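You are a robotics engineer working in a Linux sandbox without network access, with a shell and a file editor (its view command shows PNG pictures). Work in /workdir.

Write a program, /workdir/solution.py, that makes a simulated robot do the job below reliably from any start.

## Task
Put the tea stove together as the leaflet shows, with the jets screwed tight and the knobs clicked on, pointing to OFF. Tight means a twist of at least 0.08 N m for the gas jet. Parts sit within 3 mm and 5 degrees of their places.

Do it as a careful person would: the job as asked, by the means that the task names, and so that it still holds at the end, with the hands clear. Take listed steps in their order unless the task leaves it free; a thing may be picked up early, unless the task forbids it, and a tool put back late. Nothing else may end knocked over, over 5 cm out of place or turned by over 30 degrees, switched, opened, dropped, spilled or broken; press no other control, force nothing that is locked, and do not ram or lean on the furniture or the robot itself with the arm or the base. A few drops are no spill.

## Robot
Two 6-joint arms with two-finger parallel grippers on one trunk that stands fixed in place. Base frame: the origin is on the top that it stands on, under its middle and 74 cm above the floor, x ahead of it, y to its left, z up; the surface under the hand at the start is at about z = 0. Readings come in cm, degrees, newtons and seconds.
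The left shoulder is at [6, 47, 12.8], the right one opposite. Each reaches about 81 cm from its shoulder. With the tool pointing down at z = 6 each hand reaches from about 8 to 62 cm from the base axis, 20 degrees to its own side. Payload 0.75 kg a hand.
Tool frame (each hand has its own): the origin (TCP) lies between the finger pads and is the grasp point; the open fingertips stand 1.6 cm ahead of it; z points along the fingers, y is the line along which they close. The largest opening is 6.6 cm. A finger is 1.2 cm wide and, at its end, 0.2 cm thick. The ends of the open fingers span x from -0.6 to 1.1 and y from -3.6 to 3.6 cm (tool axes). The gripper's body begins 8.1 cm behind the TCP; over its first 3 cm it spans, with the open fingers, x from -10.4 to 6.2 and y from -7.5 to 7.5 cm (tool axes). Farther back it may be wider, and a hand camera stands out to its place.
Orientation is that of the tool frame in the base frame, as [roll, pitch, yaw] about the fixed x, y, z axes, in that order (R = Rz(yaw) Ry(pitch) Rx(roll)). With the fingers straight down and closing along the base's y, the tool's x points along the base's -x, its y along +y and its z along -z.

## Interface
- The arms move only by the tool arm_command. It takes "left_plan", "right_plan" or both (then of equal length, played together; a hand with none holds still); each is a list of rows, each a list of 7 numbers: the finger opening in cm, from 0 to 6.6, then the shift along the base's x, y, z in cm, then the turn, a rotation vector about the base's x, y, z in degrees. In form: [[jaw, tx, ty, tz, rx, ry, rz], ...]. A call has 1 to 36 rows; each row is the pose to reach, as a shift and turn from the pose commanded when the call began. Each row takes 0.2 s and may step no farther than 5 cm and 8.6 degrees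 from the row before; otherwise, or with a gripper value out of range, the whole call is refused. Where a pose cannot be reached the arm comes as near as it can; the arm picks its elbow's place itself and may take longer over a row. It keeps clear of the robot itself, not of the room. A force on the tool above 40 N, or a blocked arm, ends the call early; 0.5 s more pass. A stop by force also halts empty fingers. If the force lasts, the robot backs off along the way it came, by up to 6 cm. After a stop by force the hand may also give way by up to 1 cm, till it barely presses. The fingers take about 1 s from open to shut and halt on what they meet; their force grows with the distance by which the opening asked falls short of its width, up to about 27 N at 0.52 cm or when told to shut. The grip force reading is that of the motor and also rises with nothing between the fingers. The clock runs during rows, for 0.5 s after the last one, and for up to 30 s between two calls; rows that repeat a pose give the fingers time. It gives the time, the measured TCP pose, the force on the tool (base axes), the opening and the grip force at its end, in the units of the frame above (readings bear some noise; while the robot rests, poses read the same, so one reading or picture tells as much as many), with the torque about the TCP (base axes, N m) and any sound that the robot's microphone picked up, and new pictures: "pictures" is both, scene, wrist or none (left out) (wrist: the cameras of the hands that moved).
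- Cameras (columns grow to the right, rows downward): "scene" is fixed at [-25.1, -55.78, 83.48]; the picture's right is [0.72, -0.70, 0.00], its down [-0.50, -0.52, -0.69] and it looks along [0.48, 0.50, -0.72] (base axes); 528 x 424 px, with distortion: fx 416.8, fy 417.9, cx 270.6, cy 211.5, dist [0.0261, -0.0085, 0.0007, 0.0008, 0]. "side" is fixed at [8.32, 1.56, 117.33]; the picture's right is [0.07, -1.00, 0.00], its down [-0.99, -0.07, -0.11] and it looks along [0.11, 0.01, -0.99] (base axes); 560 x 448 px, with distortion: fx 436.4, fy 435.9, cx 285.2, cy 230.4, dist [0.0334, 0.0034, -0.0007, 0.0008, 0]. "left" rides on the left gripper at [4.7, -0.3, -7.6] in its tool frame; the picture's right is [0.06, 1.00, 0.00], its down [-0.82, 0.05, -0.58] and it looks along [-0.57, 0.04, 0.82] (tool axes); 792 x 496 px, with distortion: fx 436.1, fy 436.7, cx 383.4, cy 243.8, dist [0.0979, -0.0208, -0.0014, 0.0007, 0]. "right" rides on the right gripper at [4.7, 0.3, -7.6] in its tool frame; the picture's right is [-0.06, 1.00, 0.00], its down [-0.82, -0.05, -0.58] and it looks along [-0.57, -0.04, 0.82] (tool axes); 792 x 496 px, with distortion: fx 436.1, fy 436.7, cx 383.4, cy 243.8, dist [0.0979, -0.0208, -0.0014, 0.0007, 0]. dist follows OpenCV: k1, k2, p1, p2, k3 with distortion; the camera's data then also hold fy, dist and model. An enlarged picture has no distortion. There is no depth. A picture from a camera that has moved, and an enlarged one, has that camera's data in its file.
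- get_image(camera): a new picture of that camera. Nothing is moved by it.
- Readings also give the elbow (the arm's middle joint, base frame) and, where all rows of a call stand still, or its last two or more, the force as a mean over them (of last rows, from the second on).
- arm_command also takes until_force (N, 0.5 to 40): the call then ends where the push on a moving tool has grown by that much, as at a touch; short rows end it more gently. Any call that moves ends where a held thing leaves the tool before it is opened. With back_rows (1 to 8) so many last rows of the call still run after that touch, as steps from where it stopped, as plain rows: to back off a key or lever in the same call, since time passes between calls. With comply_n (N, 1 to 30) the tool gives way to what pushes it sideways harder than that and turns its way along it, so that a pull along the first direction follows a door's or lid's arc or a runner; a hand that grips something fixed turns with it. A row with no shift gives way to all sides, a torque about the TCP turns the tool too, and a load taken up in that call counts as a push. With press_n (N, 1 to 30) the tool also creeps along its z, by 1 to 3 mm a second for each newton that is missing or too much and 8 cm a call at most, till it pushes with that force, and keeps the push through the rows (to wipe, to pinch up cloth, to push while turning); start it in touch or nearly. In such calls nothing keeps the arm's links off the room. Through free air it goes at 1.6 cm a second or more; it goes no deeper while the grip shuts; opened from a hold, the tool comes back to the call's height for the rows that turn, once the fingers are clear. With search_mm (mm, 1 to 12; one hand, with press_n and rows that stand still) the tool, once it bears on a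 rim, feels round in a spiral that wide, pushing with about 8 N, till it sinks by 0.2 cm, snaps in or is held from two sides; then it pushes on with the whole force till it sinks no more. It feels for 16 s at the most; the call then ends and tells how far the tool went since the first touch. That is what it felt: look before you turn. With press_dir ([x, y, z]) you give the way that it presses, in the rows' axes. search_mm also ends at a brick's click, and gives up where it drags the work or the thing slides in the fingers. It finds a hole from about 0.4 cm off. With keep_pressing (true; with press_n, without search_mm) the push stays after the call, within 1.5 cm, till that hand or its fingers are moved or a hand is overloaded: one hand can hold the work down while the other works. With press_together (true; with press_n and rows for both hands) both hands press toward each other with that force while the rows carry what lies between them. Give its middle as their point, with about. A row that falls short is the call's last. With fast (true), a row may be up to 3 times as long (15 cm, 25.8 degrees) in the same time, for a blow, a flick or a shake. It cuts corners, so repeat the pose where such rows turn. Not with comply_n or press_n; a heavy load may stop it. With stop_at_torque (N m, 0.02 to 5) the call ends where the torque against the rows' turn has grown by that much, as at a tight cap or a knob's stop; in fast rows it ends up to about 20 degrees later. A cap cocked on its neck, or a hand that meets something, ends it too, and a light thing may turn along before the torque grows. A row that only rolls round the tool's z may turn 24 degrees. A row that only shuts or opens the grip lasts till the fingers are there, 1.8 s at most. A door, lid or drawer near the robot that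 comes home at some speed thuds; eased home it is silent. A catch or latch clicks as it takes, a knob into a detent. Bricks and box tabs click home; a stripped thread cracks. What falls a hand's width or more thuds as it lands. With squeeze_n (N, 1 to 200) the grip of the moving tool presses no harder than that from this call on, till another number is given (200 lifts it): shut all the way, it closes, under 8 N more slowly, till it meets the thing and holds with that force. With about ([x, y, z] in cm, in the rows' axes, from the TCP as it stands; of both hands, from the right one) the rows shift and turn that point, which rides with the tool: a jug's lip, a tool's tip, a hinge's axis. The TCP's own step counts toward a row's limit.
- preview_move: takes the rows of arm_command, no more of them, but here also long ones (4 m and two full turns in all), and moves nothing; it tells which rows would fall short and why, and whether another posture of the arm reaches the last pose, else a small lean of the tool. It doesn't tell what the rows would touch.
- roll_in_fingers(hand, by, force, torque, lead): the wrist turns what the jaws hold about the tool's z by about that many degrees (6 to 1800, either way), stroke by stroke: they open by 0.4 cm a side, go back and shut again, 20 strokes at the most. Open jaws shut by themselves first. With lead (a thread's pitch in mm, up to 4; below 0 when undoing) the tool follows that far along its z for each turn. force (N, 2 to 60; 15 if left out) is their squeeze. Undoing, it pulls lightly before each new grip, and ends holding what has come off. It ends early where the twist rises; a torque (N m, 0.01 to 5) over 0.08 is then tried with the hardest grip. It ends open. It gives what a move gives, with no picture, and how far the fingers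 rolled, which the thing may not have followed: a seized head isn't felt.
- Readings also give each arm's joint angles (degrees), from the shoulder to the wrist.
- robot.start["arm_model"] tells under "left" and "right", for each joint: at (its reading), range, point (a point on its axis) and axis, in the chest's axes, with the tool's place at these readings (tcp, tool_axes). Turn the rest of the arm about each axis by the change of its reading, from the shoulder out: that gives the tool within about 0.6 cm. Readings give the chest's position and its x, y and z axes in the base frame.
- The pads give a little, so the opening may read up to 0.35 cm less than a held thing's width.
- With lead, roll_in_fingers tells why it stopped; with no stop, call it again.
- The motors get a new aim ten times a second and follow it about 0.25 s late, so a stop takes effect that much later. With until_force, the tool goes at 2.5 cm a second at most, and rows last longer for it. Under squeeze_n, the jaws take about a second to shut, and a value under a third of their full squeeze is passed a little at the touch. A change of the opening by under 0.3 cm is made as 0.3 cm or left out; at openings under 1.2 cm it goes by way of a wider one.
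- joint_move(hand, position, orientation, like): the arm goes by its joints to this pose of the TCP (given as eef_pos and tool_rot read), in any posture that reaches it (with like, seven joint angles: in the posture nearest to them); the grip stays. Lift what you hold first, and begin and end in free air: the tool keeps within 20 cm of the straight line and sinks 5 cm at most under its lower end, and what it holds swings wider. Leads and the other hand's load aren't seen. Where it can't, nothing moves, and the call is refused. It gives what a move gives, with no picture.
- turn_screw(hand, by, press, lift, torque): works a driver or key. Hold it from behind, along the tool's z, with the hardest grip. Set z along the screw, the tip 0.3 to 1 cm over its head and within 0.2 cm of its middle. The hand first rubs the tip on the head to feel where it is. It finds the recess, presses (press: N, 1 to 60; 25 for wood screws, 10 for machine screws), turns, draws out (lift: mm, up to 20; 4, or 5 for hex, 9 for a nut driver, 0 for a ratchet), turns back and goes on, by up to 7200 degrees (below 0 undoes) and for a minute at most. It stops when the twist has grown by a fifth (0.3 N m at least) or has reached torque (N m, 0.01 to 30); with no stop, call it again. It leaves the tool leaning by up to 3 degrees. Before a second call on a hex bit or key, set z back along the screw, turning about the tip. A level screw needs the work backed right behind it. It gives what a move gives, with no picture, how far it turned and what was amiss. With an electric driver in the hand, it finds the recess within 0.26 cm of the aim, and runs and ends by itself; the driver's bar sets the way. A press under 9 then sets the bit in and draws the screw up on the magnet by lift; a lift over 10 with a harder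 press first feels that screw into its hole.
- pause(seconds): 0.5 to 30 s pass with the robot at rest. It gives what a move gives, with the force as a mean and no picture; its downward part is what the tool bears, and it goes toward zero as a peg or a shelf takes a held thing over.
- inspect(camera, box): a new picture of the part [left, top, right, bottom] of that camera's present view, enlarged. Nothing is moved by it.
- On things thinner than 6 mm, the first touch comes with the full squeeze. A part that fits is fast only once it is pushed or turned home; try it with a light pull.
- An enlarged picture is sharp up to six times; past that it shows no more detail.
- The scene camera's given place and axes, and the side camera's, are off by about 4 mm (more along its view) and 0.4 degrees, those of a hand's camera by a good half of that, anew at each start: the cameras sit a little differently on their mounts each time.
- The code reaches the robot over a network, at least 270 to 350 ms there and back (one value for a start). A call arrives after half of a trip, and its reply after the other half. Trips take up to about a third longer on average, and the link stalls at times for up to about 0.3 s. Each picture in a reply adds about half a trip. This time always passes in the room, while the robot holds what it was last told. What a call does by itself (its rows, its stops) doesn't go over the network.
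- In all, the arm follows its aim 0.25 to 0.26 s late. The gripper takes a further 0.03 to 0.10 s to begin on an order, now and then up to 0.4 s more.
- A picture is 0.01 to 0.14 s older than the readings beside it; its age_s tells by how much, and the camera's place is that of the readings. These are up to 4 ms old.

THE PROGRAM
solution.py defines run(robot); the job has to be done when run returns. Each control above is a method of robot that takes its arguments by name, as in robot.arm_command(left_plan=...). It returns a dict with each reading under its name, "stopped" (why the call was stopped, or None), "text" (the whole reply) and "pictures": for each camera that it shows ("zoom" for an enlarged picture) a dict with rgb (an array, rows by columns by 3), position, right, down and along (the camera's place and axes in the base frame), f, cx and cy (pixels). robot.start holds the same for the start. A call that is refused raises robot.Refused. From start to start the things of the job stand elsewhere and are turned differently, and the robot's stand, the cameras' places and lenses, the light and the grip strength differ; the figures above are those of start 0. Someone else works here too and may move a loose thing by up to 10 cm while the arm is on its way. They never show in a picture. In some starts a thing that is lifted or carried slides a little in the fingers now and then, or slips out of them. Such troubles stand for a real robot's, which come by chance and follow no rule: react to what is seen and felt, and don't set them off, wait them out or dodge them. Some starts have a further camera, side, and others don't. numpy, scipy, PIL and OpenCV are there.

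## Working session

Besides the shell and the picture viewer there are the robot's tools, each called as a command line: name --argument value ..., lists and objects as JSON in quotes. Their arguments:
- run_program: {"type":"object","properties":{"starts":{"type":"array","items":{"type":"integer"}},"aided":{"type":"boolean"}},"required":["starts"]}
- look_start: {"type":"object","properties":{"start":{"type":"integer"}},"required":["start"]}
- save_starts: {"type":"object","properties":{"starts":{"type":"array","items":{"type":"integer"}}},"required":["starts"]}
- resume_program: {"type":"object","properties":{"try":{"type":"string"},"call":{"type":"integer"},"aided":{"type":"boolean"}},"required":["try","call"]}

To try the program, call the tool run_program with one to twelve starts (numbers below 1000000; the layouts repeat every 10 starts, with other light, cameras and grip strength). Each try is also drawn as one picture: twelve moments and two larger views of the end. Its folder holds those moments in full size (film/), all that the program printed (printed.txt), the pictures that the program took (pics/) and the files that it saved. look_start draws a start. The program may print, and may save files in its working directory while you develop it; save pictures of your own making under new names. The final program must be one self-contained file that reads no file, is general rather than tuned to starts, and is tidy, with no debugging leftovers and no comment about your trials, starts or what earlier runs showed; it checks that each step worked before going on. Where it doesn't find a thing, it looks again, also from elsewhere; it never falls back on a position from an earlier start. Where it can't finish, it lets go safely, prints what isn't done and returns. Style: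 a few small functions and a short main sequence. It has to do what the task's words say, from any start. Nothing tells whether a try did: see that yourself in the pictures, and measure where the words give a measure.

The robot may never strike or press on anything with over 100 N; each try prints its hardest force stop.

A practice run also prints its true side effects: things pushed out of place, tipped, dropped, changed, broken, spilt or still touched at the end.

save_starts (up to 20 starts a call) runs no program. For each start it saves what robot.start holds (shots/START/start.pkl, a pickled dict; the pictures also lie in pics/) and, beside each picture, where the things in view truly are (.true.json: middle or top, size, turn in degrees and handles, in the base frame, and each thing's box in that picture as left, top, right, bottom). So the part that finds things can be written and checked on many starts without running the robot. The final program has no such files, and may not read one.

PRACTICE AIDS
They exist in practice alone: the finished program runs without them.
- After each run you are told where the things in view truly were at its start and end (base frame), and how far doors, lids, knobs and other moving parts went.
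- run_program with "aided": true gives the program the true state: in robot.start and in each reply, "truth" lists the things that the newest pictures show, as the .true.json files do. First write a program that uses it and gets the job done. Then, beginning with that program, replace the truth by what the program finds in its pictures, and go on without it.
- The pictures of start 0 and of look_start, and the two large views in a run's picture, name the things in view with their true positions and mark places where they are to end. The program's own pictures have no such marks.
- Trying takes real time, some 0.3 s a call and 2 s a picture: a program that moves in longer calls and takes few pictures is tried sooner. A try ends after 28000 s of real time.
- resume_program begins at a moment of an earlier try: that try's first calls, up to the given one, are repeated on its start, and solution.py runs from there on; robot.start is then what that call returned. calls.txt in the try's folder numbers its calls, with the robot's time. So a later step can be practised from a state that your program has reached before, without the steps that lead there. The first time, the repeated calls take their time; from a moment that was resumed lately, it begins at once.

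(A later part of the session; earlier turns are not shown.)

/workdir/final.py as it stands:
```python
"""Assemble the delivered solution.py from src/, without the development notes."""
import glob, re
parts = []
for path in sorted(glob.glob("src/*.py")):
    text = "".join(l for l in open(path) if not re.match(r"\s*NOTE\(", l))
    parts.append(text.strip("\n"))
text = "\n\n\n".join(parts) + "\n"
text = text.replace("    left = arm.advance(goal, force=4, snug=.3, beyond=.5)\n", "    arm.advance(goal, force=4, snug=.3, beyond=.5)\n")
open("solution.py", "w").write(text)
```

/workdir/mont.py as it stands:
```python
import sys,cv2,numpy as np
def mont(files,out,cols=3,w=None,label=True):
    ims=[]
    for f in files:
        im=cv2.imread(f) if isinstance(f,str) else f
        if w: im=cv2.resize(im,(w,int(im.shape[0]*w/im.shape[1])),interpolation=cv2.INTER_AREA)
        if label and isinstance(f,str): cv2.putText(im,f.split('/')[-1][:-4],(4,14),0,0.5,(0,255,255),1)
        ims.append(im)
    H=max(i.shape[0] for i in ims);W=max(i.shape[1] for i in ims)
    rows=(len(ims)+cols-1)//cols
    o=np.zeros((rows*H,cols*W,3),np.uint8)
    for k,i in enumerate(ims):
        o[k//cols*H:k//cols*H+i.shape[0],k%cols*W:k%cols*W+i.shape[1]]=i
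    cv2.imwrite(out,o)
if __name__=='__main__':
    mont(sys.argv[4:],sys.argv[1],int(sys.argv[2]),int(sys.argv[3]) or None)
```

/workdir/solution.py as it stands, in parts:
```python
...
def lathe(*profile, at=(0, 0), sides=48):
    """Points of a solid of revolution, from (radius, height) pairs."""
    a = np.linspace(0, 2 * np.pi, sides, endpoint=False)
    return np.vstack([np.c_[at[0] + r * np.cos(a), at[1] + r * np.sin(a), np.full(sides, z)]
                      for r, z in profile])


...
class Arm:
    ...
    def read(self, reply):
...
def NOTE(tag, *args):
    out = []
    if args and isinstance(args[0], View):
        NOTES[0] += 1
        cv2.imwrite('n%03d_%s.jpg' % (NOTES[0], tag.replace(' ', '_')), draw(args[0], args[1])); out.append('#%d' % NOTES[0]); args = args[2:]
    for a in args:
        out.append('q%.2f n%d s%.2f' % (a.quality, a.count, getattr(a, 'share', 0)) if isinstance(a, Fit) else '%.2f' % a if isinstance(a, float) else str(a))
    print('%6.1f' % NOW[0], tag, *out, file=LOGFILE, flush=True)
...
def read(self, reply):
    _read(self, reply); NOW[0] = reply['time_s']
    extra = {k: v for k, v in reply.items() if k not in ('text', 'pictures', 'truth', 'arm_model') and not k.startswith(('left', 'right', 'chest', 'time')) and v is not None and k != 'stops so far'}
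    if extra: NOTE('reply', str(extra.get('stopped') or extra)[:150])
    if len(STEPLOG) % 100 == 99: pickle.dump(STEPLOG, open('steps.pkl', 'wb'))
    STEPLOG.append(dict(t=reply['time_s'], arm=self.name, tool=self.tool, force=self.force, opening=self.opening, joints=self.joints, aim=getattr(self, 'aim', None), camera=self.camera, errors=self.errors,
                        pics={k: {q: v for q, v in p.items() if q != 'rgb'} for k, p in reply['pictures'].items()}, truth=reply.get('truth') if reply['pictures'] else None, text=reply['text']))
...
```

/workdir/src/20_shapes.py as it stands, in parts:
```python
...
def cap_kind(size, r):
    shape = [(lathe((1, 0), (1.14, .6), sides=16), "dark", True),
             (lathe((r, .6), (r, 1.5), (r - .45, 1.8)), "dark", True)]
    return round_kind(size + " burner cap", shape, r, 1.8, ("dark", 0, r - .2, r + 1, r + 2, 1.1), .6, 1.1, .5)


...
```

```bash
cd /workdir && python3 mont.py /tmp/m.png 2 792 runs/058_start75/n084_pick.jpg runs/058_start77/n084_pick.jpg runs/058_start70/n090_pick.jpg runs/058_start75/n089_pick.jpg; sed -n '/pick #84/,/RETRY/p' runs/058_start75/notes.txt | cut -c1-230; sed -n '/pick #84/,/RETRY/p' runs/058_start77/notes.txt | cut -c1-230;  sed -n '/pick #90/,/set down/p' runs/058_start70/notes.txt | cut -c1-230
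```

```text
1213.3 pick #84 q0.63 n60 s0.59 [-0.   -0.02  0.03 -0.04  0.01  0.32]
1225.6   adv [-0.   -0.03  0.06  0.09  0.04 -0.73] 1.76:4 1.35:4 0.92:5 0.70:5 0.38:3 0.32:4 0.19:5 0.09:5 -0.06:5
1227.5 gripped 4.16 [-0.02 -0.04  0.07 -0.1   0.36 -0.8 ]
1230.3 reply stopped in row 5 (right hand): the held thing left the tool; the commanded pose is now the measured one
1230.3 RETRY the right arm stopped: stopped in row 5 (right hand): the held thing left the tool; the commanded pose is now the measured one
1193.8 pick #84 q0.62 n60 s0.55 [-0.04  0.06  0.02  0.01 -0.19 -0.41]
1204.3   adv [ 0.04 -0.03 -0.02 -0.07 -0.24  0.41] 1.76:3 1.41:4 0.93:4 0.66:4 0.48:3 0.27:4 0.14:5 0.02:3
1206.1 gripped 4.17 [ 0.02  0.02  0.01 -0.06 -0.04  0.53]
1208.4 reply stopped in row 4 (right hand): the held thing left the tool; the commanded pose is now the measured one
1208.4 RETRY the right arm stopped: stopped in row 4 (right hand): the held thing left the tool; the commanded pose is now the measured one
1259.6 pick #90 q0.64 n59 s0.56 [-0.01 -0.02 -0.01  0.03 -0.09  0.73]
1270.0   adv [-0.02 -0.01 -0.04 -0.6  -0.02  0.69] 1.75:4 1.37:4 1.02:4 0.74:4 0.52:4 0.34:4 0.16:4 0.04:4
1271.8 gripped 4.14 [ 0.   -0.02 -0.02 -0.67 -0.11  0.81]
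1283.9 held #91 q0.77 n70 s0.75 [-0.01 -0.03 -0.18  0.26  0.47 -0.05]
1295.6   adv [ 0.05  0.07 -0.09  0.17 -0.03  0.23] 1.07:4 0.80:4 0.60:4 0.45:3 0.31:2 0.13:4 0.12:6 0.10:12 0.09:4
1295.6 set down 0.09
```

View /tmp/m.png

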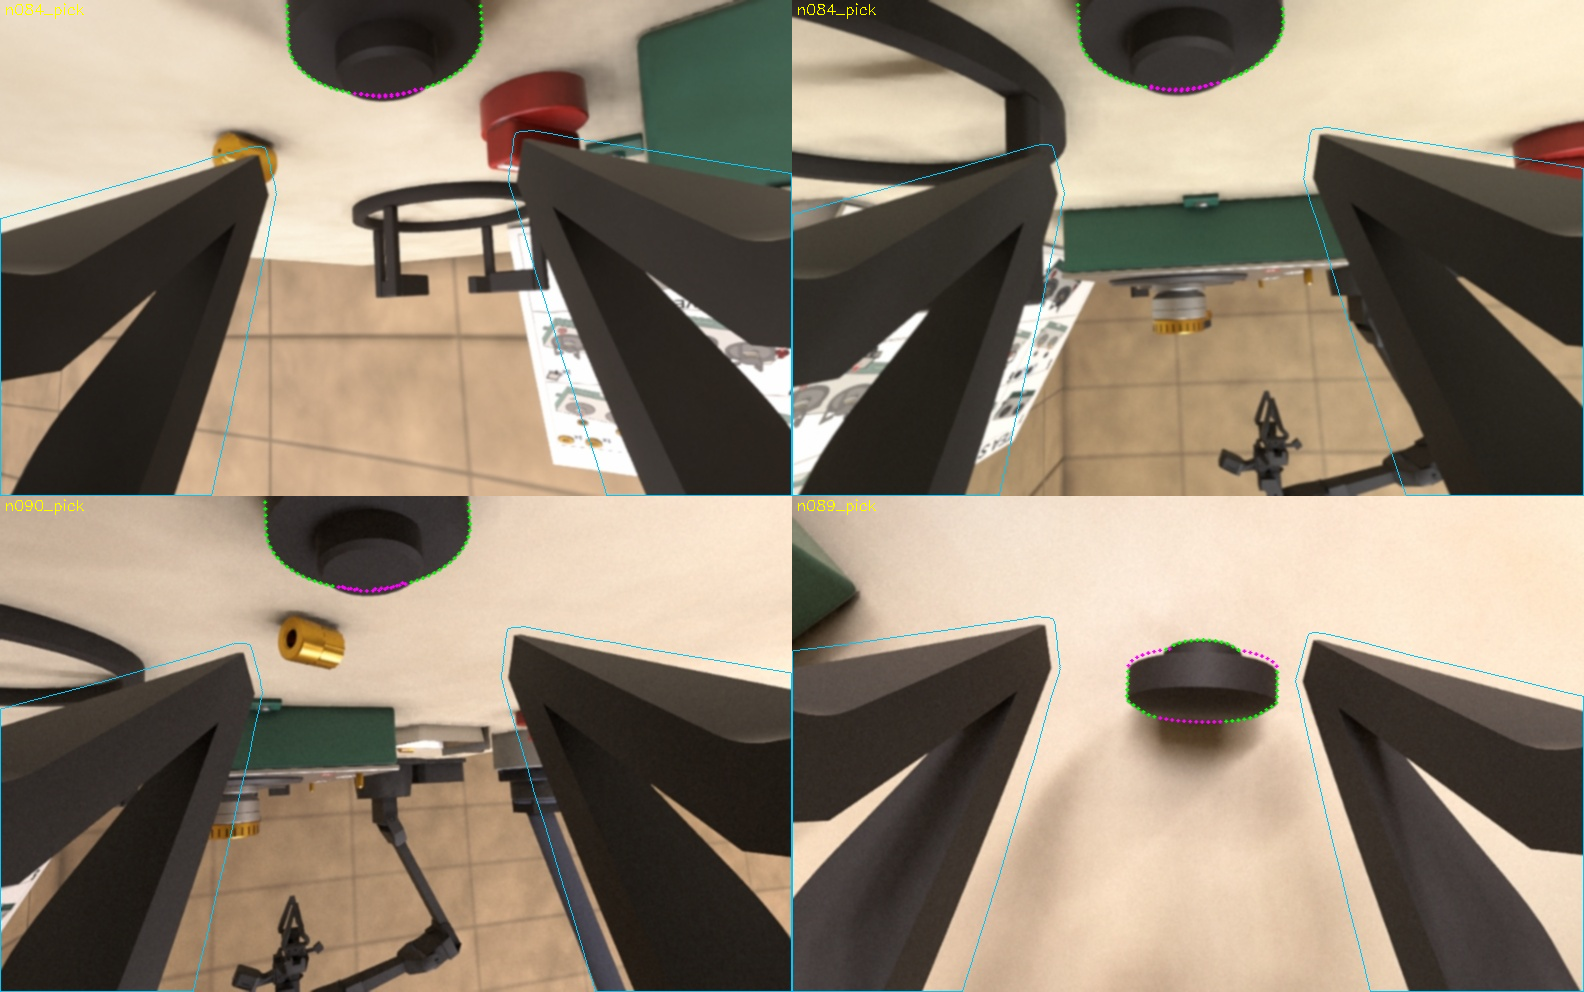

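```bash
cd /workdir && python3 - <<'EOF'
def sub(path, old, new):
    t=open(path).read(); assert t.count(old)==1,(path,old,t.count(old)); open(path,'w').write(t.replace(old,new))
sub('src/20_shapes.py','lathe((1, 0), (1.14, .6), sides=16)','lathe((1.14, 0), (1.14, .6), sides=16)')
EOF
python3 final.py && python3 -c "import solution" && diff solution_final_v2.py solution.py; cp solution.py solution_final_v3.py; rm -rf src_v9; cp -r src src_v9; grep -c "NOTE\|pickle\|truth\|open(" solution.py; awk 'length>120' solution.py | wc -l
```

```text
222,224c222,224
<     """A round part. Only one with markings shows which way up it is, and can be righted if it falls over."""
<     rests = () if all(solid for _, _, solid in shape) else tipped(radius, top)
<     on_head = [inv(rest) @ tool for rest in rests[1:] for tool in grasps((0, 0, max(top - hold, .9)), .55, (48, -42))]
---
>     """A round part. If it falls over, it is righted by quarter turns between grasps that lean either way."""
>     rests = tipped(radius, top)
>     on_head = [inv(rests[1]) @ tool for tool in grasps((0, 0, max(top - hold, .9)), .55, (48, -42))]
242c242
<     shape = [(lathe((1, 0), (1.14, .6), sides=16), "dark", True),
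---
>     shape = [(lathe((1.14, 0), (1.14, .6), sides=16), "dark", True),
278a279
> CAP_OVER = pose((0, 0, 2.1), (0, 180, 0))  # turns a cap over about the middle of its rim
545a547,557
> def shows_spigot(view, kind, frame):
>     """Whether a part whose outline fits an upright cap is one on its head, with the rim of its spigot in sight."""
>     if kind not in CAPS.values() or tilt_of(frame) > 20:
>         return False
>     steps = np.linspace(-.3, .3, 9)
>     circles = box(steps, steps, [0])[:, None] + lathe((.75, 0), (1, 0), (1.25, 0))
>     shades = np.log(view.sample(view.pixels(moved(frame @ CAP_OVER, circles))).mean(axis=2) + 10)
>     inside, rim, outside = np.split(shades, 3, axis=1)
>     return np.median(2 * rim - inside - outside, axis=1).max() > .1
> 
> 
575a588,589
>     if shows_spigot(view, kind, fits[0].pose):
>         return fit_both_ways(fits[0].pose @ CAP_OVER)[0]
1307a1322,1323
>         if shows_spigot(view, kind, fit.pose):
>             break
0
0
```

run_program --starts '[100,101,102,103,104,105,106,107,108,109]' --aided false

```text
start 100: the program ran to its end; ended at 2061 s after 1269 calls; force stops 0; side effects: none; picture: runs/059_start100/film.png
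truly, at the start (base frame, cm): pan support middle [35.1, 32.7, 3.3], turned -142.0 degrees; mixer cup middle [9.7, 23.4, 1.5], turned 100.0 degrees; large flame crown middle [6.3, -32.3, 1.0], turned 170.0 degrees; large burner cap middle [22.5, 50.7, 0.9], turned 11.0 degrees; pan support middle [47.0, -26.6, 3.3], turned 16.0 degrees; mixer cup middle [26.1, -33.1, 1.5], turned 5.0 degrees; small flame crown middle [8.3, 12.4, 1.0], turned -176.0 degrees; small burner cap middle [24.5, -24.2, 0.9], turned -174.0 degrees; spill pan middle [14.3, -3.7, 1.3], turned -106.0 degrees; gas jet middle [15.0, 6.9, 0.8], turned 169.0 degrees; gas knob middle [28.8, 19.2, 1.3], turned 160.0 degrees; gas jet middle [33.1, -32.5, 0.8], turned -31.0 degrees; gas knob middle [10.7, -15.4, 1.3], turned -150.0 degrees
truly, at the end (base frame, cm): pan support middle [37.0, 8.4, 8.3], turned 180.0 degrees; mixer cup middle [36.9, 8.5, 7.0], turned 142.0 degrees; large flame crown middle [36.9, 8.5, 8.7], turned 77.0 degrees; large burner cap middle [36.9, 8.5, 9.9], turned 161.0 degrees; pan support middle [37.0, -8.5, 8.3], turned 0.0 degrees; mixer cup middle [37.0, -8.5, 7.0], turned 57.0 degrees; small flame crown middle [37.0, -8.5, 8.7], turned 138.0 degrees; small burner cap middle [36.9, -8.5, 9.9], turned -160.0 degrees; spill pan middle [27.7, -0.1, 1.6], turned -90.0 degrees; gas jet middle [36.9, 8.5, 6.7], turned 23.0 degrees; gas knob middle [26.9, 14.0, 6.4], turned -90.0 degrees; gas jet middle [36.9, -8.5, 6.7], turned -31.0 degrees; gas knob middle [26.9, -14.0, 6.4], turned -90.0 degrees
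Trying again, as the mixer cup is not where it was.
The stove is put together.

start 101: the program ran to its end; ended at 2141 s after 1235 calls; force stops 0; side effects: none; picture: runs/059_start101/film.png
truly, at the start (base frame, cm): pan support middle [49.2, 31.7, 3.3], turned 128.0 degrees; mixer cup middle [20.2, 30.1, 1.5], turned 53.0 degrees; large flame crown middle [16.6, -31.2, 1.0], turned 156.0 degrees; large burner cap middle [53.6, 46.7, 0.9], turned -110.0 degrees; pan support middle [36.7, -29.4, 3.3], turned 100.0 degrees; mixer cup middle [34.6, -46.8, 1.5], turned -84.0 degrees; small flame crown middle [42.9, 52.3, 1.0], turned 62.0 degrees; small burner cap middle [20.3, -44.0, 0.9], turned 3.0 degrees; spill pan middle [19.0, -0.4, 1.3], turned -79.0 degrees; gas jet middle [23.7, 13.5, 0.8], turned -168.0 degrees; gas knob middle [33.2, 30.1, 1.3], turned -54.0 degrees; gas jet middle [54.4, -15.6, 0.8], turned -73.0 degrees; gas knob middle [19.7, -14.6, 1.3], turned -42.0 degrees
truly, at the end (base frame, cm): pan support middle [41.9, 13.4, 8.3], turned 90.0 degrees; mixer cup middle [41.9, 13.6, 7.0], turned 61.0 degrees; large flame crown middle [41.9, 13.5, 8.7], turned -148.0 degrees; large burner cap middle [41.8, 13.5, 9.9], turned 175.0 degrees; pan support middle [41.9, -3.4, 8.3], turned 90.0 degrees; mixer cup middle [41.9, -3.5, 7.0], turned -41.0 degrees; small flame crown middle [41.9, -3.6, 8.7], turned -2.0 degrees; small burner cap middle [42.0, -3.6, 9.9], turned 5.0 degrees; spill pan middle [32.7, 4.9, 1.6], turned -90.0 degrees; gas jet middle [41.9, 13.5, 6.7], turned -131.0 degrees; gas knob middle [31.9, 19.0, 6.4], turned -90.0 degrees; gas jet middle [41.9, -3.5, 6.7], turned -1.0 degrees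; gas knob middle [31.9, -9.0, 6.4], turned -90.0 degrees
The stove is put together.

start 102: the program ran to its end; ended at 2241 s after 1289 calls; force stops 0; side effects: none; picture: runs/059_start102/film.png
truly, at the start (base frame, cm): pan support middle [45.1, 21.3, 3.3], turned 126.0 degrees; mixer cup middle [21.1, 17.9, 1.5], turned -56.0 degrees; large flame crown middle [31.5, -50.8, 1.0], turned -22.0 degrees; large burner cap middle [43.3, 41.5, 0.9], turned -96.0 degrees; pan support middle [49.0, -37.7, 3.3], turned -50.0 degrees; mixer cup middle [42.0, -55.6, 1.5], turned 39.0 degrees; small flame crown middle [33.4, 38.4, 1.0], turned -17.0 degrees; small burner cap middle [32.1, -29.3, 0.9], turned 55.0 degrees; spill pan middle [18.5, -25.2, 1.3], turned 41.0 degrees; gas jet middle [25.1, 7.0, 0.8], turned 107.0 degrees; gas knob middle [26.8, -6.0, 1.3], turned -132.0 degrees; gas jet middle [16.2, -3.9, 0.8], turned 16.0 degrees; gas knob middle [24.1, -13.9, 1.3], turned 66.0 degrees
truly, at the end (base frame, cm): pan support middle [41.9, 3.6, 8.3], turned 90.0 degrees; mixer cup middle [41.9, 3.4, 7.0], turned 5.0 degrees; large flame crown middle [41.9, 3.5, 8.7], turned 26.0 degrees; large burner cap middle [41.9, 3.5, 9.9], turned -127.0 degrees; pan support middle [41.9, -13.4, 8.3], turned 0.0 degrees; mixer cup middle [41.9, -13.5, 7.0], turned 100.0 degrees; small flame crown middle [41.9, -13.5, 8.7], turned -94.0 degrees; small burner cap middle [41.9, -13.6, 9.9], turned 84.0 degrees; spill pan middle [32.7, -4.9, 1.6], turned -90.0 degrees; gas jet middle [41.9, 3.5, 6.7], turned -161.0 degrees; gas knob middle [31.9, -19.0, 6.4], turned -90.0 degrees; gas jet middle [41.9, -13.5, 6.7], turned 7.0 degrees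; gas knob middle [31.9, 9.0, 6.4], turned -90.0 degrees
The stove is put together.

start 103: the program ran to its end; ended at 1917 s after 1114 calls; force stops 0; side effects: none; picture: runs/059_start103/film.png
truly, at the start (base frame, cm): pan support middle [45.4, 23.5, 3.3], turned 144.0 degrees; mixer cup middle [34.3, 39.3, 1.5], turned -64.0 degrees; large flame crown middle [17.4, -29.8, 1.0], turned 76.0 degrees; large burner cap middle [23.6, 6.2, 0.9], turned 91.0 degrees; pan support middle [52.8, -35.9, 3.3], turned -175.0 degrees; mixer cup middle [32.8, -31.8, 1.5], turned -91.0 degrees; small flame crown middle [21.5, 31.3, 1.0], turned 81.0 degrees; small burner cap middle [24.0, -46.1, 0.9], turned -157.0 degrees; spill pan middle [17.2, -9.6, 1.3], turned 93.0 degrees; gas jet middle [19.4, 18.0, 0.8], turned 147.0 degrees; gas knob middle [59.6, 2.8, 1.3], turned 53.0 degrees; gas jet middle [27.1, -14.2, 0.8], turned 94.0 degrees; gas knob middle [20.2, -19.8, 1.3], turned 19.0 degrees
truly, at the end (base frame, cm): pan support middle [41.9, 3.5, 8.3], turned 90.0 degrees; mixer cup middle [41.8, 3.4, 7.0], turned -90.0 degrees; large flame crown middle [41.8, 3.4, 8.7], turned -45.0 degrees; large burner cap middle [41.9, 3.5, 9.9], turned 85.0 degrees; pan support middle [42.0, -13.5, 8.3], turned 180.0 degrees; mixer cup middle [41.9, -13.5, 7.0], turned -27.0 degrees; small flame crown middle [41.9, -13.5, 8.7], turned -8.0 degrees; small burner cap middle [41.9, -13.5, 9.9], turned 98.0 degrees; spill pan middle [32.7, -4.9, 1.6], turned -90.0 degrees; gas jet middle [41.9, 3.5, 6.7], turned -130.0 degrees; gas knob middle [31.9, 9.0, 6.4], turned -90.0 degrees; gas jet middle [41.9, -13.5, 6.7], turned 151.0 degrees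; gas knob middle [31.9, -19.0, 6.4], turned -90.0 degrees
Trying again, as the mixer cup is not where it was.
The stove is put together.

start 104: the program ran to its end; ended at 2027 s after 1148 calls; force stops 0; side effects: none; picture: runs/059_start104/film.png
truly, at the start (base frame, cm): pan support middle [40.1, 27.5, 3.3], turned -163.0 degrees; mixer cup middle [12.6, 19.4, 1.5], turned -110.0 degrees; large flame crown middle [18.6, -31.0, 1.0], turned 174.0 degrees; large burner cap middle [42.0, 43.6, 0.9], turned -11.0 degrees; pan support middle [41.2, -28.8, 3.3], turned -82.0 degrees; mixer cup middle [38.4, -46.5, 1.5], turned 124.0 degrees; small flame crown middle [29.0, 50.7, 1.0], turned -166.0 degrees; small burner cap middle [20.0, -16.8, 0.9], turned 31.0 degrees; spill pan middle [15.7, 1.0, 1.3], turned -171.0 degrees; gas jet middle [17.3, 13.2, 0.8], turned 3.0 degrees; gas knob middle [8.7, -14.8, 1.3], turned 177.0 degrees; gas jet middle [26.9, -34.3, 0.8], turned -91.0 degrees; gas knob middle [12.7, -22.8, 1.3], turned -39.0 degrees
truly, at the end (base frame, cm): pan support middle [36.9, 8.5, 8.3], turned -180.0 degrees; mixer cup middle [36.8, 8.4, 7.0], turned -90.0 degrees; large flame crown middle [36.8, 8.5, 8.7], turned 54.0 degrees; large burner cap middle [36.8, 8.5, 9.9], turned -15.0 degrees; pan support middle [37.0, -8.5, 8.3], turned -90.0 degrees; mixer cup middle [36.9, -8.5, 7.0], turned 165.0 degrees; small flame crown middle [37.0, -8.5, 8.7], turned -146.0 degrees; small burner cap middle [36.9, -8.5, 9.9], turned 59.0 degrees; spill pan middle [27.7, -0.1, 1.6], turned -90.0 degrees; gas jet middle [36.9, 8.5, 6.7], turned 44.0 degrees; gas knob middle [26.9, 14.0, 6.4], turned -91.0 degrees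; gas jet middle [36.9, -8.5, 6.7], turned -57.0 degrees; gas knob middle [26.9, -14.0, 6.4], turned -90.0 degrees
The stove is put together.

start 105: the program ran to its end; ended at 1867 s after 1151 calls; force stops 0; side effects: none; picture: runs/059_start105/film.png
truly, at the start (base frame, cm): pan support middle [52.3, 23.4, 3.3], turned 178.0 degrees; mixer cup middle [39.5, 17.8, 1.5], turned 23.0 degrees; large flame crown middle [8.6, -31.7, 1.0], turned -132.0 degrees; large burner cap middle [20.4, 13.1, 0.9], turned -160.0 degrees; pan support middle [46.5, -39.6, 3.3], turned 143.0 degrees; mixer cup middle [33.5, -54.9, 1.5], turned 110.0 degrees; small flame crown middle [31.0, 30.1, 1.0], turned 108.0 degrees; spill pan middle [10.0, -14.3, 1.3], turned 23.0 degrees; gas jet middle [22.5, 3.3, 0.8], turned -49.0 degrees; gas knob middle [24.9, -12.3, 1.3], turned -85.0 degrees; gas jet middle [28.3, -40.7, 0.8], turned -2.0 degrees; gas knob middle [31.6, -30.1, 1.3], turned 118.0 degrees; leaflet middle [70.0, -18.3, 13.3], turned -95.0 degrees
truly, at the end (base frame, cm): pan support middle [41.8, -1.5, 8.3], turned 180.0 degrees; mixer cup middle [41.9, -1.6, 7.0], turned 0.0 degrees; large flame crown middle [41.9, -1.6, 8.7], turned -112.0 degrees; large burner cap middle [41.9, -1.6, 9.9], turned -161.0 degrees; pan support middle [42.0, -18.4, 8.3], turned 180.0 degrees; mixer cup middle [42.0, -18.5, 7.0], turned 175.0 degrees; small flame crown middle [42.0, -18.4, 8.7], turned 50.0 degrees; small burner cap middle [42.0, -18.5, 9.9], turned 173.0 degrees; spill pan middle [32.7, -10.1, 1.6], turned -90.0 degrees; gas jet middle [41.9, -1.5, 6.7], turned -4.0 degrees; gas knob middle [31.9, 4.0, 6.4], turned -92.0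 degrees; gas jet middle [41.9, -18.5, 6.7], turned -24.0 degrees; gas knob middle [31.9, -24.0, 6.4], turned -90.0 degrees
The stove is put together.

start 106: the program ran to its end; ended at 2213 s after 1301 calls; force stops 0; side effects: none; picture: runs/059_start106/film.png
truly, at the start (base frame, cm): pan support middle [42.4, 42.5, 3.3], turned 100.0 degrees; mixer cup middle [17.1, 29.3, 1.5], turned 160.0 degrees; large flame crown middle [9.4, -29.4, 1.0], turned 59.0 degrees; large burner cap middle [20.6, 50.5, 0.9], turned -154.0 degrees; pan support middle [33.7, -17.2, 3.3], turned 22.0 degrees; mixer cup middle [10.5, -4.4, 1.5], turned 165.0 degrees; small flame crown middle [40.1, 58.7, 1.0], turned 92.0 degrees; small burner cap middle [44.8, -32.9, 0.9], turned 62.0 degrees; spill pan middle [17.6, 6.7, 1.3], turned 63.0 degrees; gas jet middle [42.5, 31.1, 0.8], turned 158.0 degrees; gas knob middle [48.3, 22.7, 1.3], turned 86.0 degrees; gas jet middle [21.6, -14.6, 0.8], turned -52.0 degrees; gas knob middle [38.7, -43.9, 1.3], turned 3.0 degrees
truly, at the end (base frame, cm): pan support middle [36.9, 18.5, 8.3], turned 90.0 degrees; mixer cup middle [36.9, 18.5, 7.0], turned 143.0 degrees; large flame crown middle [37.0, 18.5, 8.7], turned 103.0 degrees; large burner cap middle [36.9, 18.4, 9.9], turned 40.0 degrees; pan support middle [36.9, 1.6, 8.3], turned 0.0 degrees; mixer cup middle [36.9, 1.6, 7.0], turned 120.0 degrees; small flame crown middle [37.0, 1.5, 8.7], turned -1.0 degrees; small burner cap middle [36.9, 1.5, 9.9], turned 138.0 degrees; spill pan middle [27.7, 9.9, 1.6], turned -90.0 degrees; gas jet middle [36.9, 18.5, 6.7], turned -144.0 degrees; gas knob middle [26.9, 24.0, 6.4], turned -90.0 degrees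; gas jet middle [36.9, 1.5, 6.7], turned -150.0 degrees; gas knob middle [26.9, -4.0, 6.4], turned -90.0 degrees
The stove is put together.

start 107: the program ran to its end; ended at 1860 s after 1110 calls; force stops 0; side effects: none; picture: runs/059_start107/film.png
truly, at the start (base frame, cm): pan support middle [47.6, 25.6, 3.3], turned -11.0 degrees; mixer cup middle [26.2, 26.4, 1.5], turned -167.0 degrees; large flame crown middle [21.1, -57.0, 1.0], turned 108.0 degrees; large burner cap middle [32.3, 44.9, 0.9], turned 23.0 degrees; pan support middle [50.8, -39.6, 3.3], turned 56.0 degrees; mixer cup middle [13.7, -29.7, 1.5], turned 126.0 degrees; small flame crown middle [23.3, 34.8, 1.0], turned 72.0 degrees; small burner cap middle [34.3, -40.3, 0.9], turned 27.0 degrees; spill pan middle [20.4, -8.0, 1.3], turned -77.0 degrees; gas jet middle [25.6, 13.2, 0.8], turned -162.0 degrees; gas knob middle [22.8, 6.9, 1.3], turned -43.0 degrees; gas jet middle [16.2, 1.7, 0.8], turned 134.0 degrees; gas knob middle [23.1, -30.8, 1.3], turned 93.0 degrees; leaflet middle [66.4, -6.5, 13.3], turned -83.0 degrees
truly, at the end (base frame, cm): pan support middle [41.9, 3.5, 8.3], turned 0.0 degrees; mixer cup middle [41.9, 3.5, 7.0], turned -163.0 degrees; large flame crown middle [41.9, 3.5, 8.7], turned -31.0 degrees; large burner cap middle [41.8, 3.5, 9.9], turned -13.0 degrees; pan support middle [41.9, -13.5, 8.3], turned 90.0 degrees; mixer cup middle [41.9, -13.5, 7.0], turned 144.0 degrees; small flame crown middle [41.9, -13.5, 8.7], turned -34.0 degrees; small burner cap middle [41.8, -13.5, 9.9], turned 57.0 degrees; spill pan middle [32.7, -5.0, 1.6], turned -90.0 degrees; gas jet middle [41.9, 3.5, 6.7], turned 26.0 degrees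; gas knob middle [31.9, 9.0, 6.4], turned -90.0 degrees; gas jet middle [41.9, -13.5, 6.7], turned 125.0 degrees; gas knob middle [31.9, -19.0, 6.4], turned -90.0 degrees
The stove is put together.

start 108: the program ran to its end; ended at 1958 s after 1178 calls; force stops 0; side effects: none; picture: runs/059_start108/film.png
truly, at the start (base frame, cm): pan support middle [49.0, 35.8, 3.3], turned 17.0 degrees; mixer cup middle [26.9, 39.4, 1.5], turned 99.0 degrees; large flame crown middle [60.1, -32.9, 1.0], turned -90.0 degrees; large burner cap middle [15.1, 33.5, 0.9], turned 3.0 degrees; pan support middle [40.7, -22.8, 3.3], turned -90.0 degrees; mixer cup middle [18.1, 5.9, 1.5], turned -80.0 degrees; small flame crown middle [19.4, 19.2, 1.0], turned -106.0 degrees; small burner cap middle [42.7, -39.0, 0.9], turned 39.0 degrees; spill pan middle [26.1, -19.6, 1.3], turned 165.0 degrees; gas jet middle [36.7, 42.9, 0.8], turned -160.0 degrees; gas knob middle [24.5, 52.0, 1.3], turned 69.0 degrees; gas jet middle [36.1, -39.5, 0.8], turned -66.0 degrees; gas knob middle [25.9, -35.1, 1.3], turned 154.0 degrees
truly, at the end (base frame, cm): pan support middle [41.9, 13.5, 8.3], turned 0.0 degrees; mixer cup middle [41.9, 13.5, 7.0], turned 94.0 degrees; large flame crown middle [41.9, 13.5, 8.7], turned 123.0 degrees; large burner cap middle [41.9, 13.5, 9.9], turned 10.0 degrees; pan support middle [42.0, -3.5, 8.3], turned -90.0 degrees; mixer cup middle [41.9, -3.5, 7.0], turned -107.0 degrees; small flame crown middle [41.9, -3.4, 8.7], turned -107.0 degrees; small burner cap middle [41.8, -3.4, 9.9], turned 70.0 degrees; spill pan middle [32.7, 4.9, 1.6], turned -90.0 degrees; gas jet middle [41.9, 13.5, 6.7], turned 15.0 degrees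; gas knob middle [31.9, 19.0, 6.4], turned -90.0 degrees; gas jet middle [41.9, -3.5, 6.7], turned -27.0 degrees; gas knob middle [31.9, -9.0, 6.4], turned -90.0 degrees
The stove is put together.

start 109: the program ran to its end; ended at 1950 s after 1155 calls; force stops 0; side effects: none; picture: runs/059_start109/film.png
truly, at the start (base frame, cm): pan support middle [44.5, 30.7, 3.3], turned 18.0 degrees; mixer cup middle [29.1, 39.5, 1.5], turned -51.0 degrees; large flame crown middle [30.5, -54.3, 1.0], turned 144.0 degrees; large burner cap middle [40.3, 45.8, 0.9], turned -97.0 degrees; pan support middle [50.6, -35.4, 3.3], turned 155.0 degrees; mixer cup middle [53.0, -16.7, 1.5], turned -167.0 degrees; small flame crown middle [25.4, 1.9, 1.0], turned 1.0 degrees; small burner cap middle [31.5, -30.3, 0.9], turned -86.0 degrees; spill pan middle [18.7, -31.3, 1.3], turned 100.0 degrees; gas jet middle [25.2, -3.7, 0.8], turned 137.0 degrees; gas knob middle [16.5, 1.2, 1.3], turned -78.0 degrees; gas jet middle [34.2, -36.7, 0.8], turned 5.0 degrees; gas knob middle [21.3, -12.1, 1.3], turned -74.0 degrees
truly, at the end (base frame, cm): pan support middle [41.9, 3.6, 8.3], turned 0.0 degrees; mixer cup middle [41.9, 3.4, 7.0], turned -90.0 degrees; large flame crown middle [41.9, 3.4, 8.7], turned -96.0 degrees; large burner cap middle [41.9, 3.5, 9.9], turned -127.0 degrees; pan support middle [41.9, -13.6, 8.3], turned 180.0 degrees; mixer cup middle [41.9, -13.5, 7.0], turned 61.0 degrees; small flame crown middle [41.9, -13.5, 8.7], turned 23.0 degrees; small burner cap middle [41.9, -13.5, 9.9], turned -70.0 degrees; spill pan middle [32.7, -5.0, 1.6], turned -90.0 degrees; gas jet middle [41.9, 3.5, 6.7], turned 116.0 degrees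; gas knob middle [31.9, 9.0, 6.4], turned -90.0 degrees; gas jet middle [41.9, -13.5, 6.7], turned -30.0 degrees; gas knob middle [31.9, -19.0, 6.4], turned -89.0 degrees
Trying again, as the gas jet is not where it was.
The stove is put together.
```

```bash
cd /workdir && cmp solution.py runs/059_start109/solution.py && echo "delivered file = tested file" && python3 - <<'EOF'
import cv2
from mont import mont
ims=[]
for s in range(100,110):
    im=cv2.imread(f'runs/059_start{s}/film.png')[600:,60:580].copy(); cv2.putText(im,str(s),(14,22),0,.7,(0,255,255),2); ims.append(im)
mont(ims,'/tmp/ends.png',4,420)
EOF
tail -22 solution.py
```

```text
delivered file = tested file
        calibrate(arm, bench.stove)
        travel(bench, arm, arm.rest)
    for views in ((34, 0, 0), (36, 0, -7), (29, 2, -2), (40, -3, 3)):
        if lacking(bench.loose):  # a part that is not known is an obstacle too
            survey(bench, *views)
    return bench


def run(robot):
    try:
        bench = get_ready(robot)
    except Trouble as trouble:
        print(f"Nothing is put together, as {trouble}.")
        return
    to_do = assemble(bench, steps(bench.stove)) or assemble(bench, disturbed(bench))
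    for arm in bench.arms:
        with suppress(Trouble):
            travel(bench, arm, arm.rest)
    if to_do:
        print("Not put on:", ", ".join(kind.name for kind, _ in to_do))
    else:
        print("The stove is put together.")
```

View /tmp/ends.png

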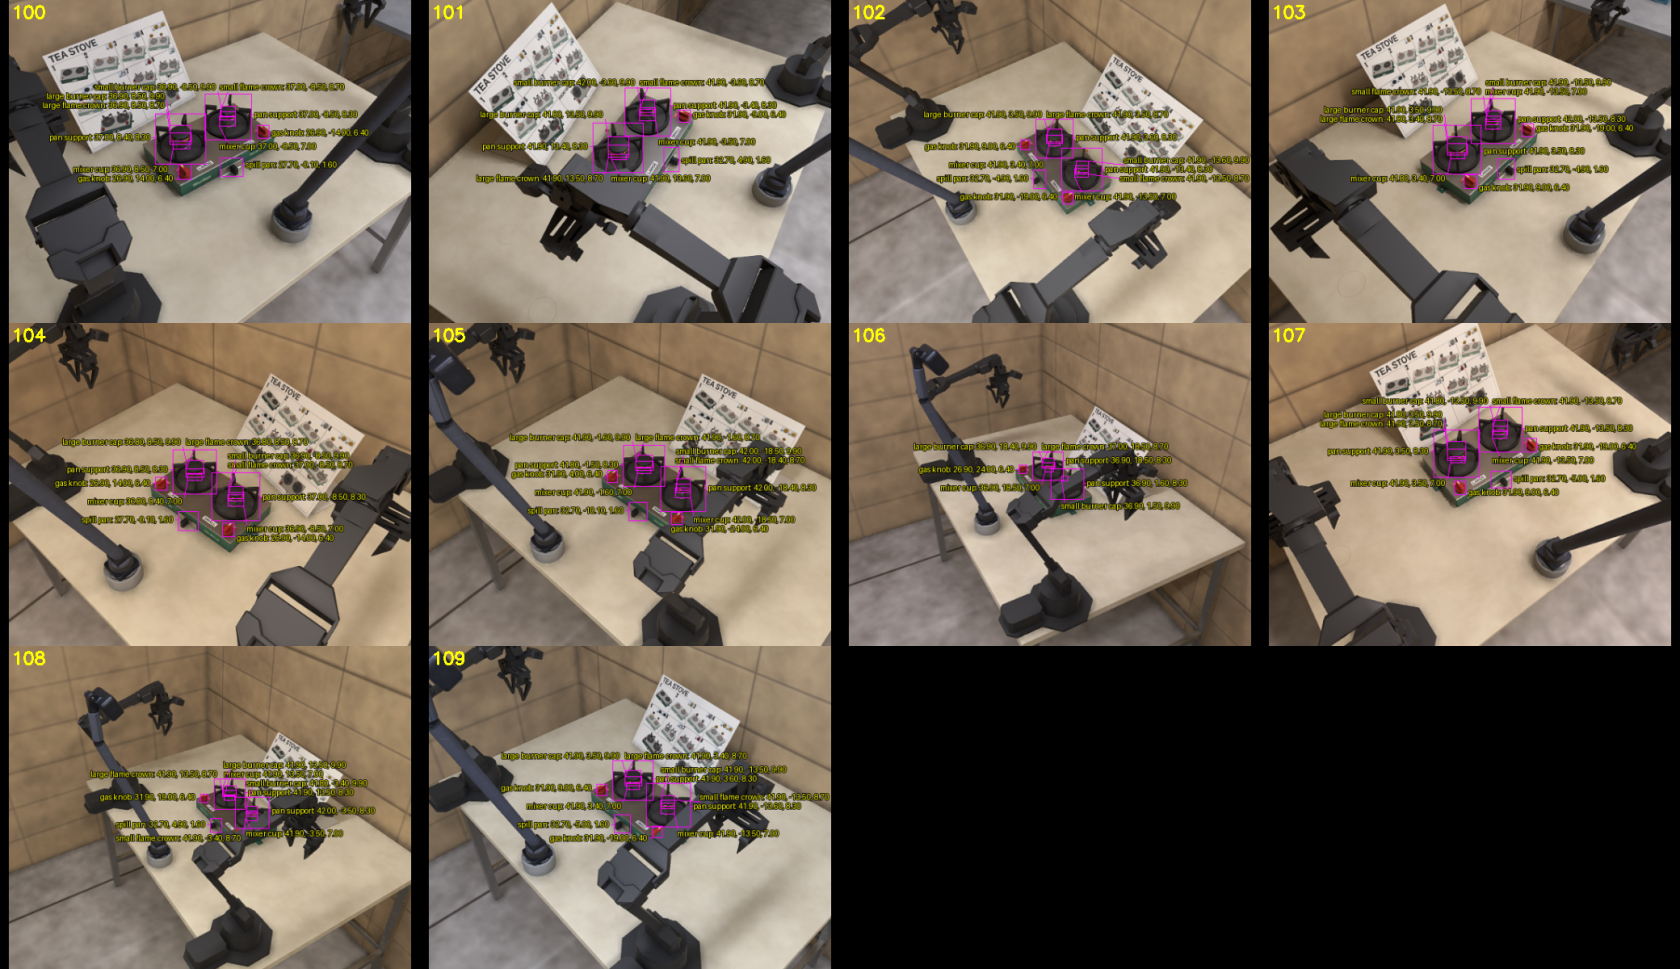

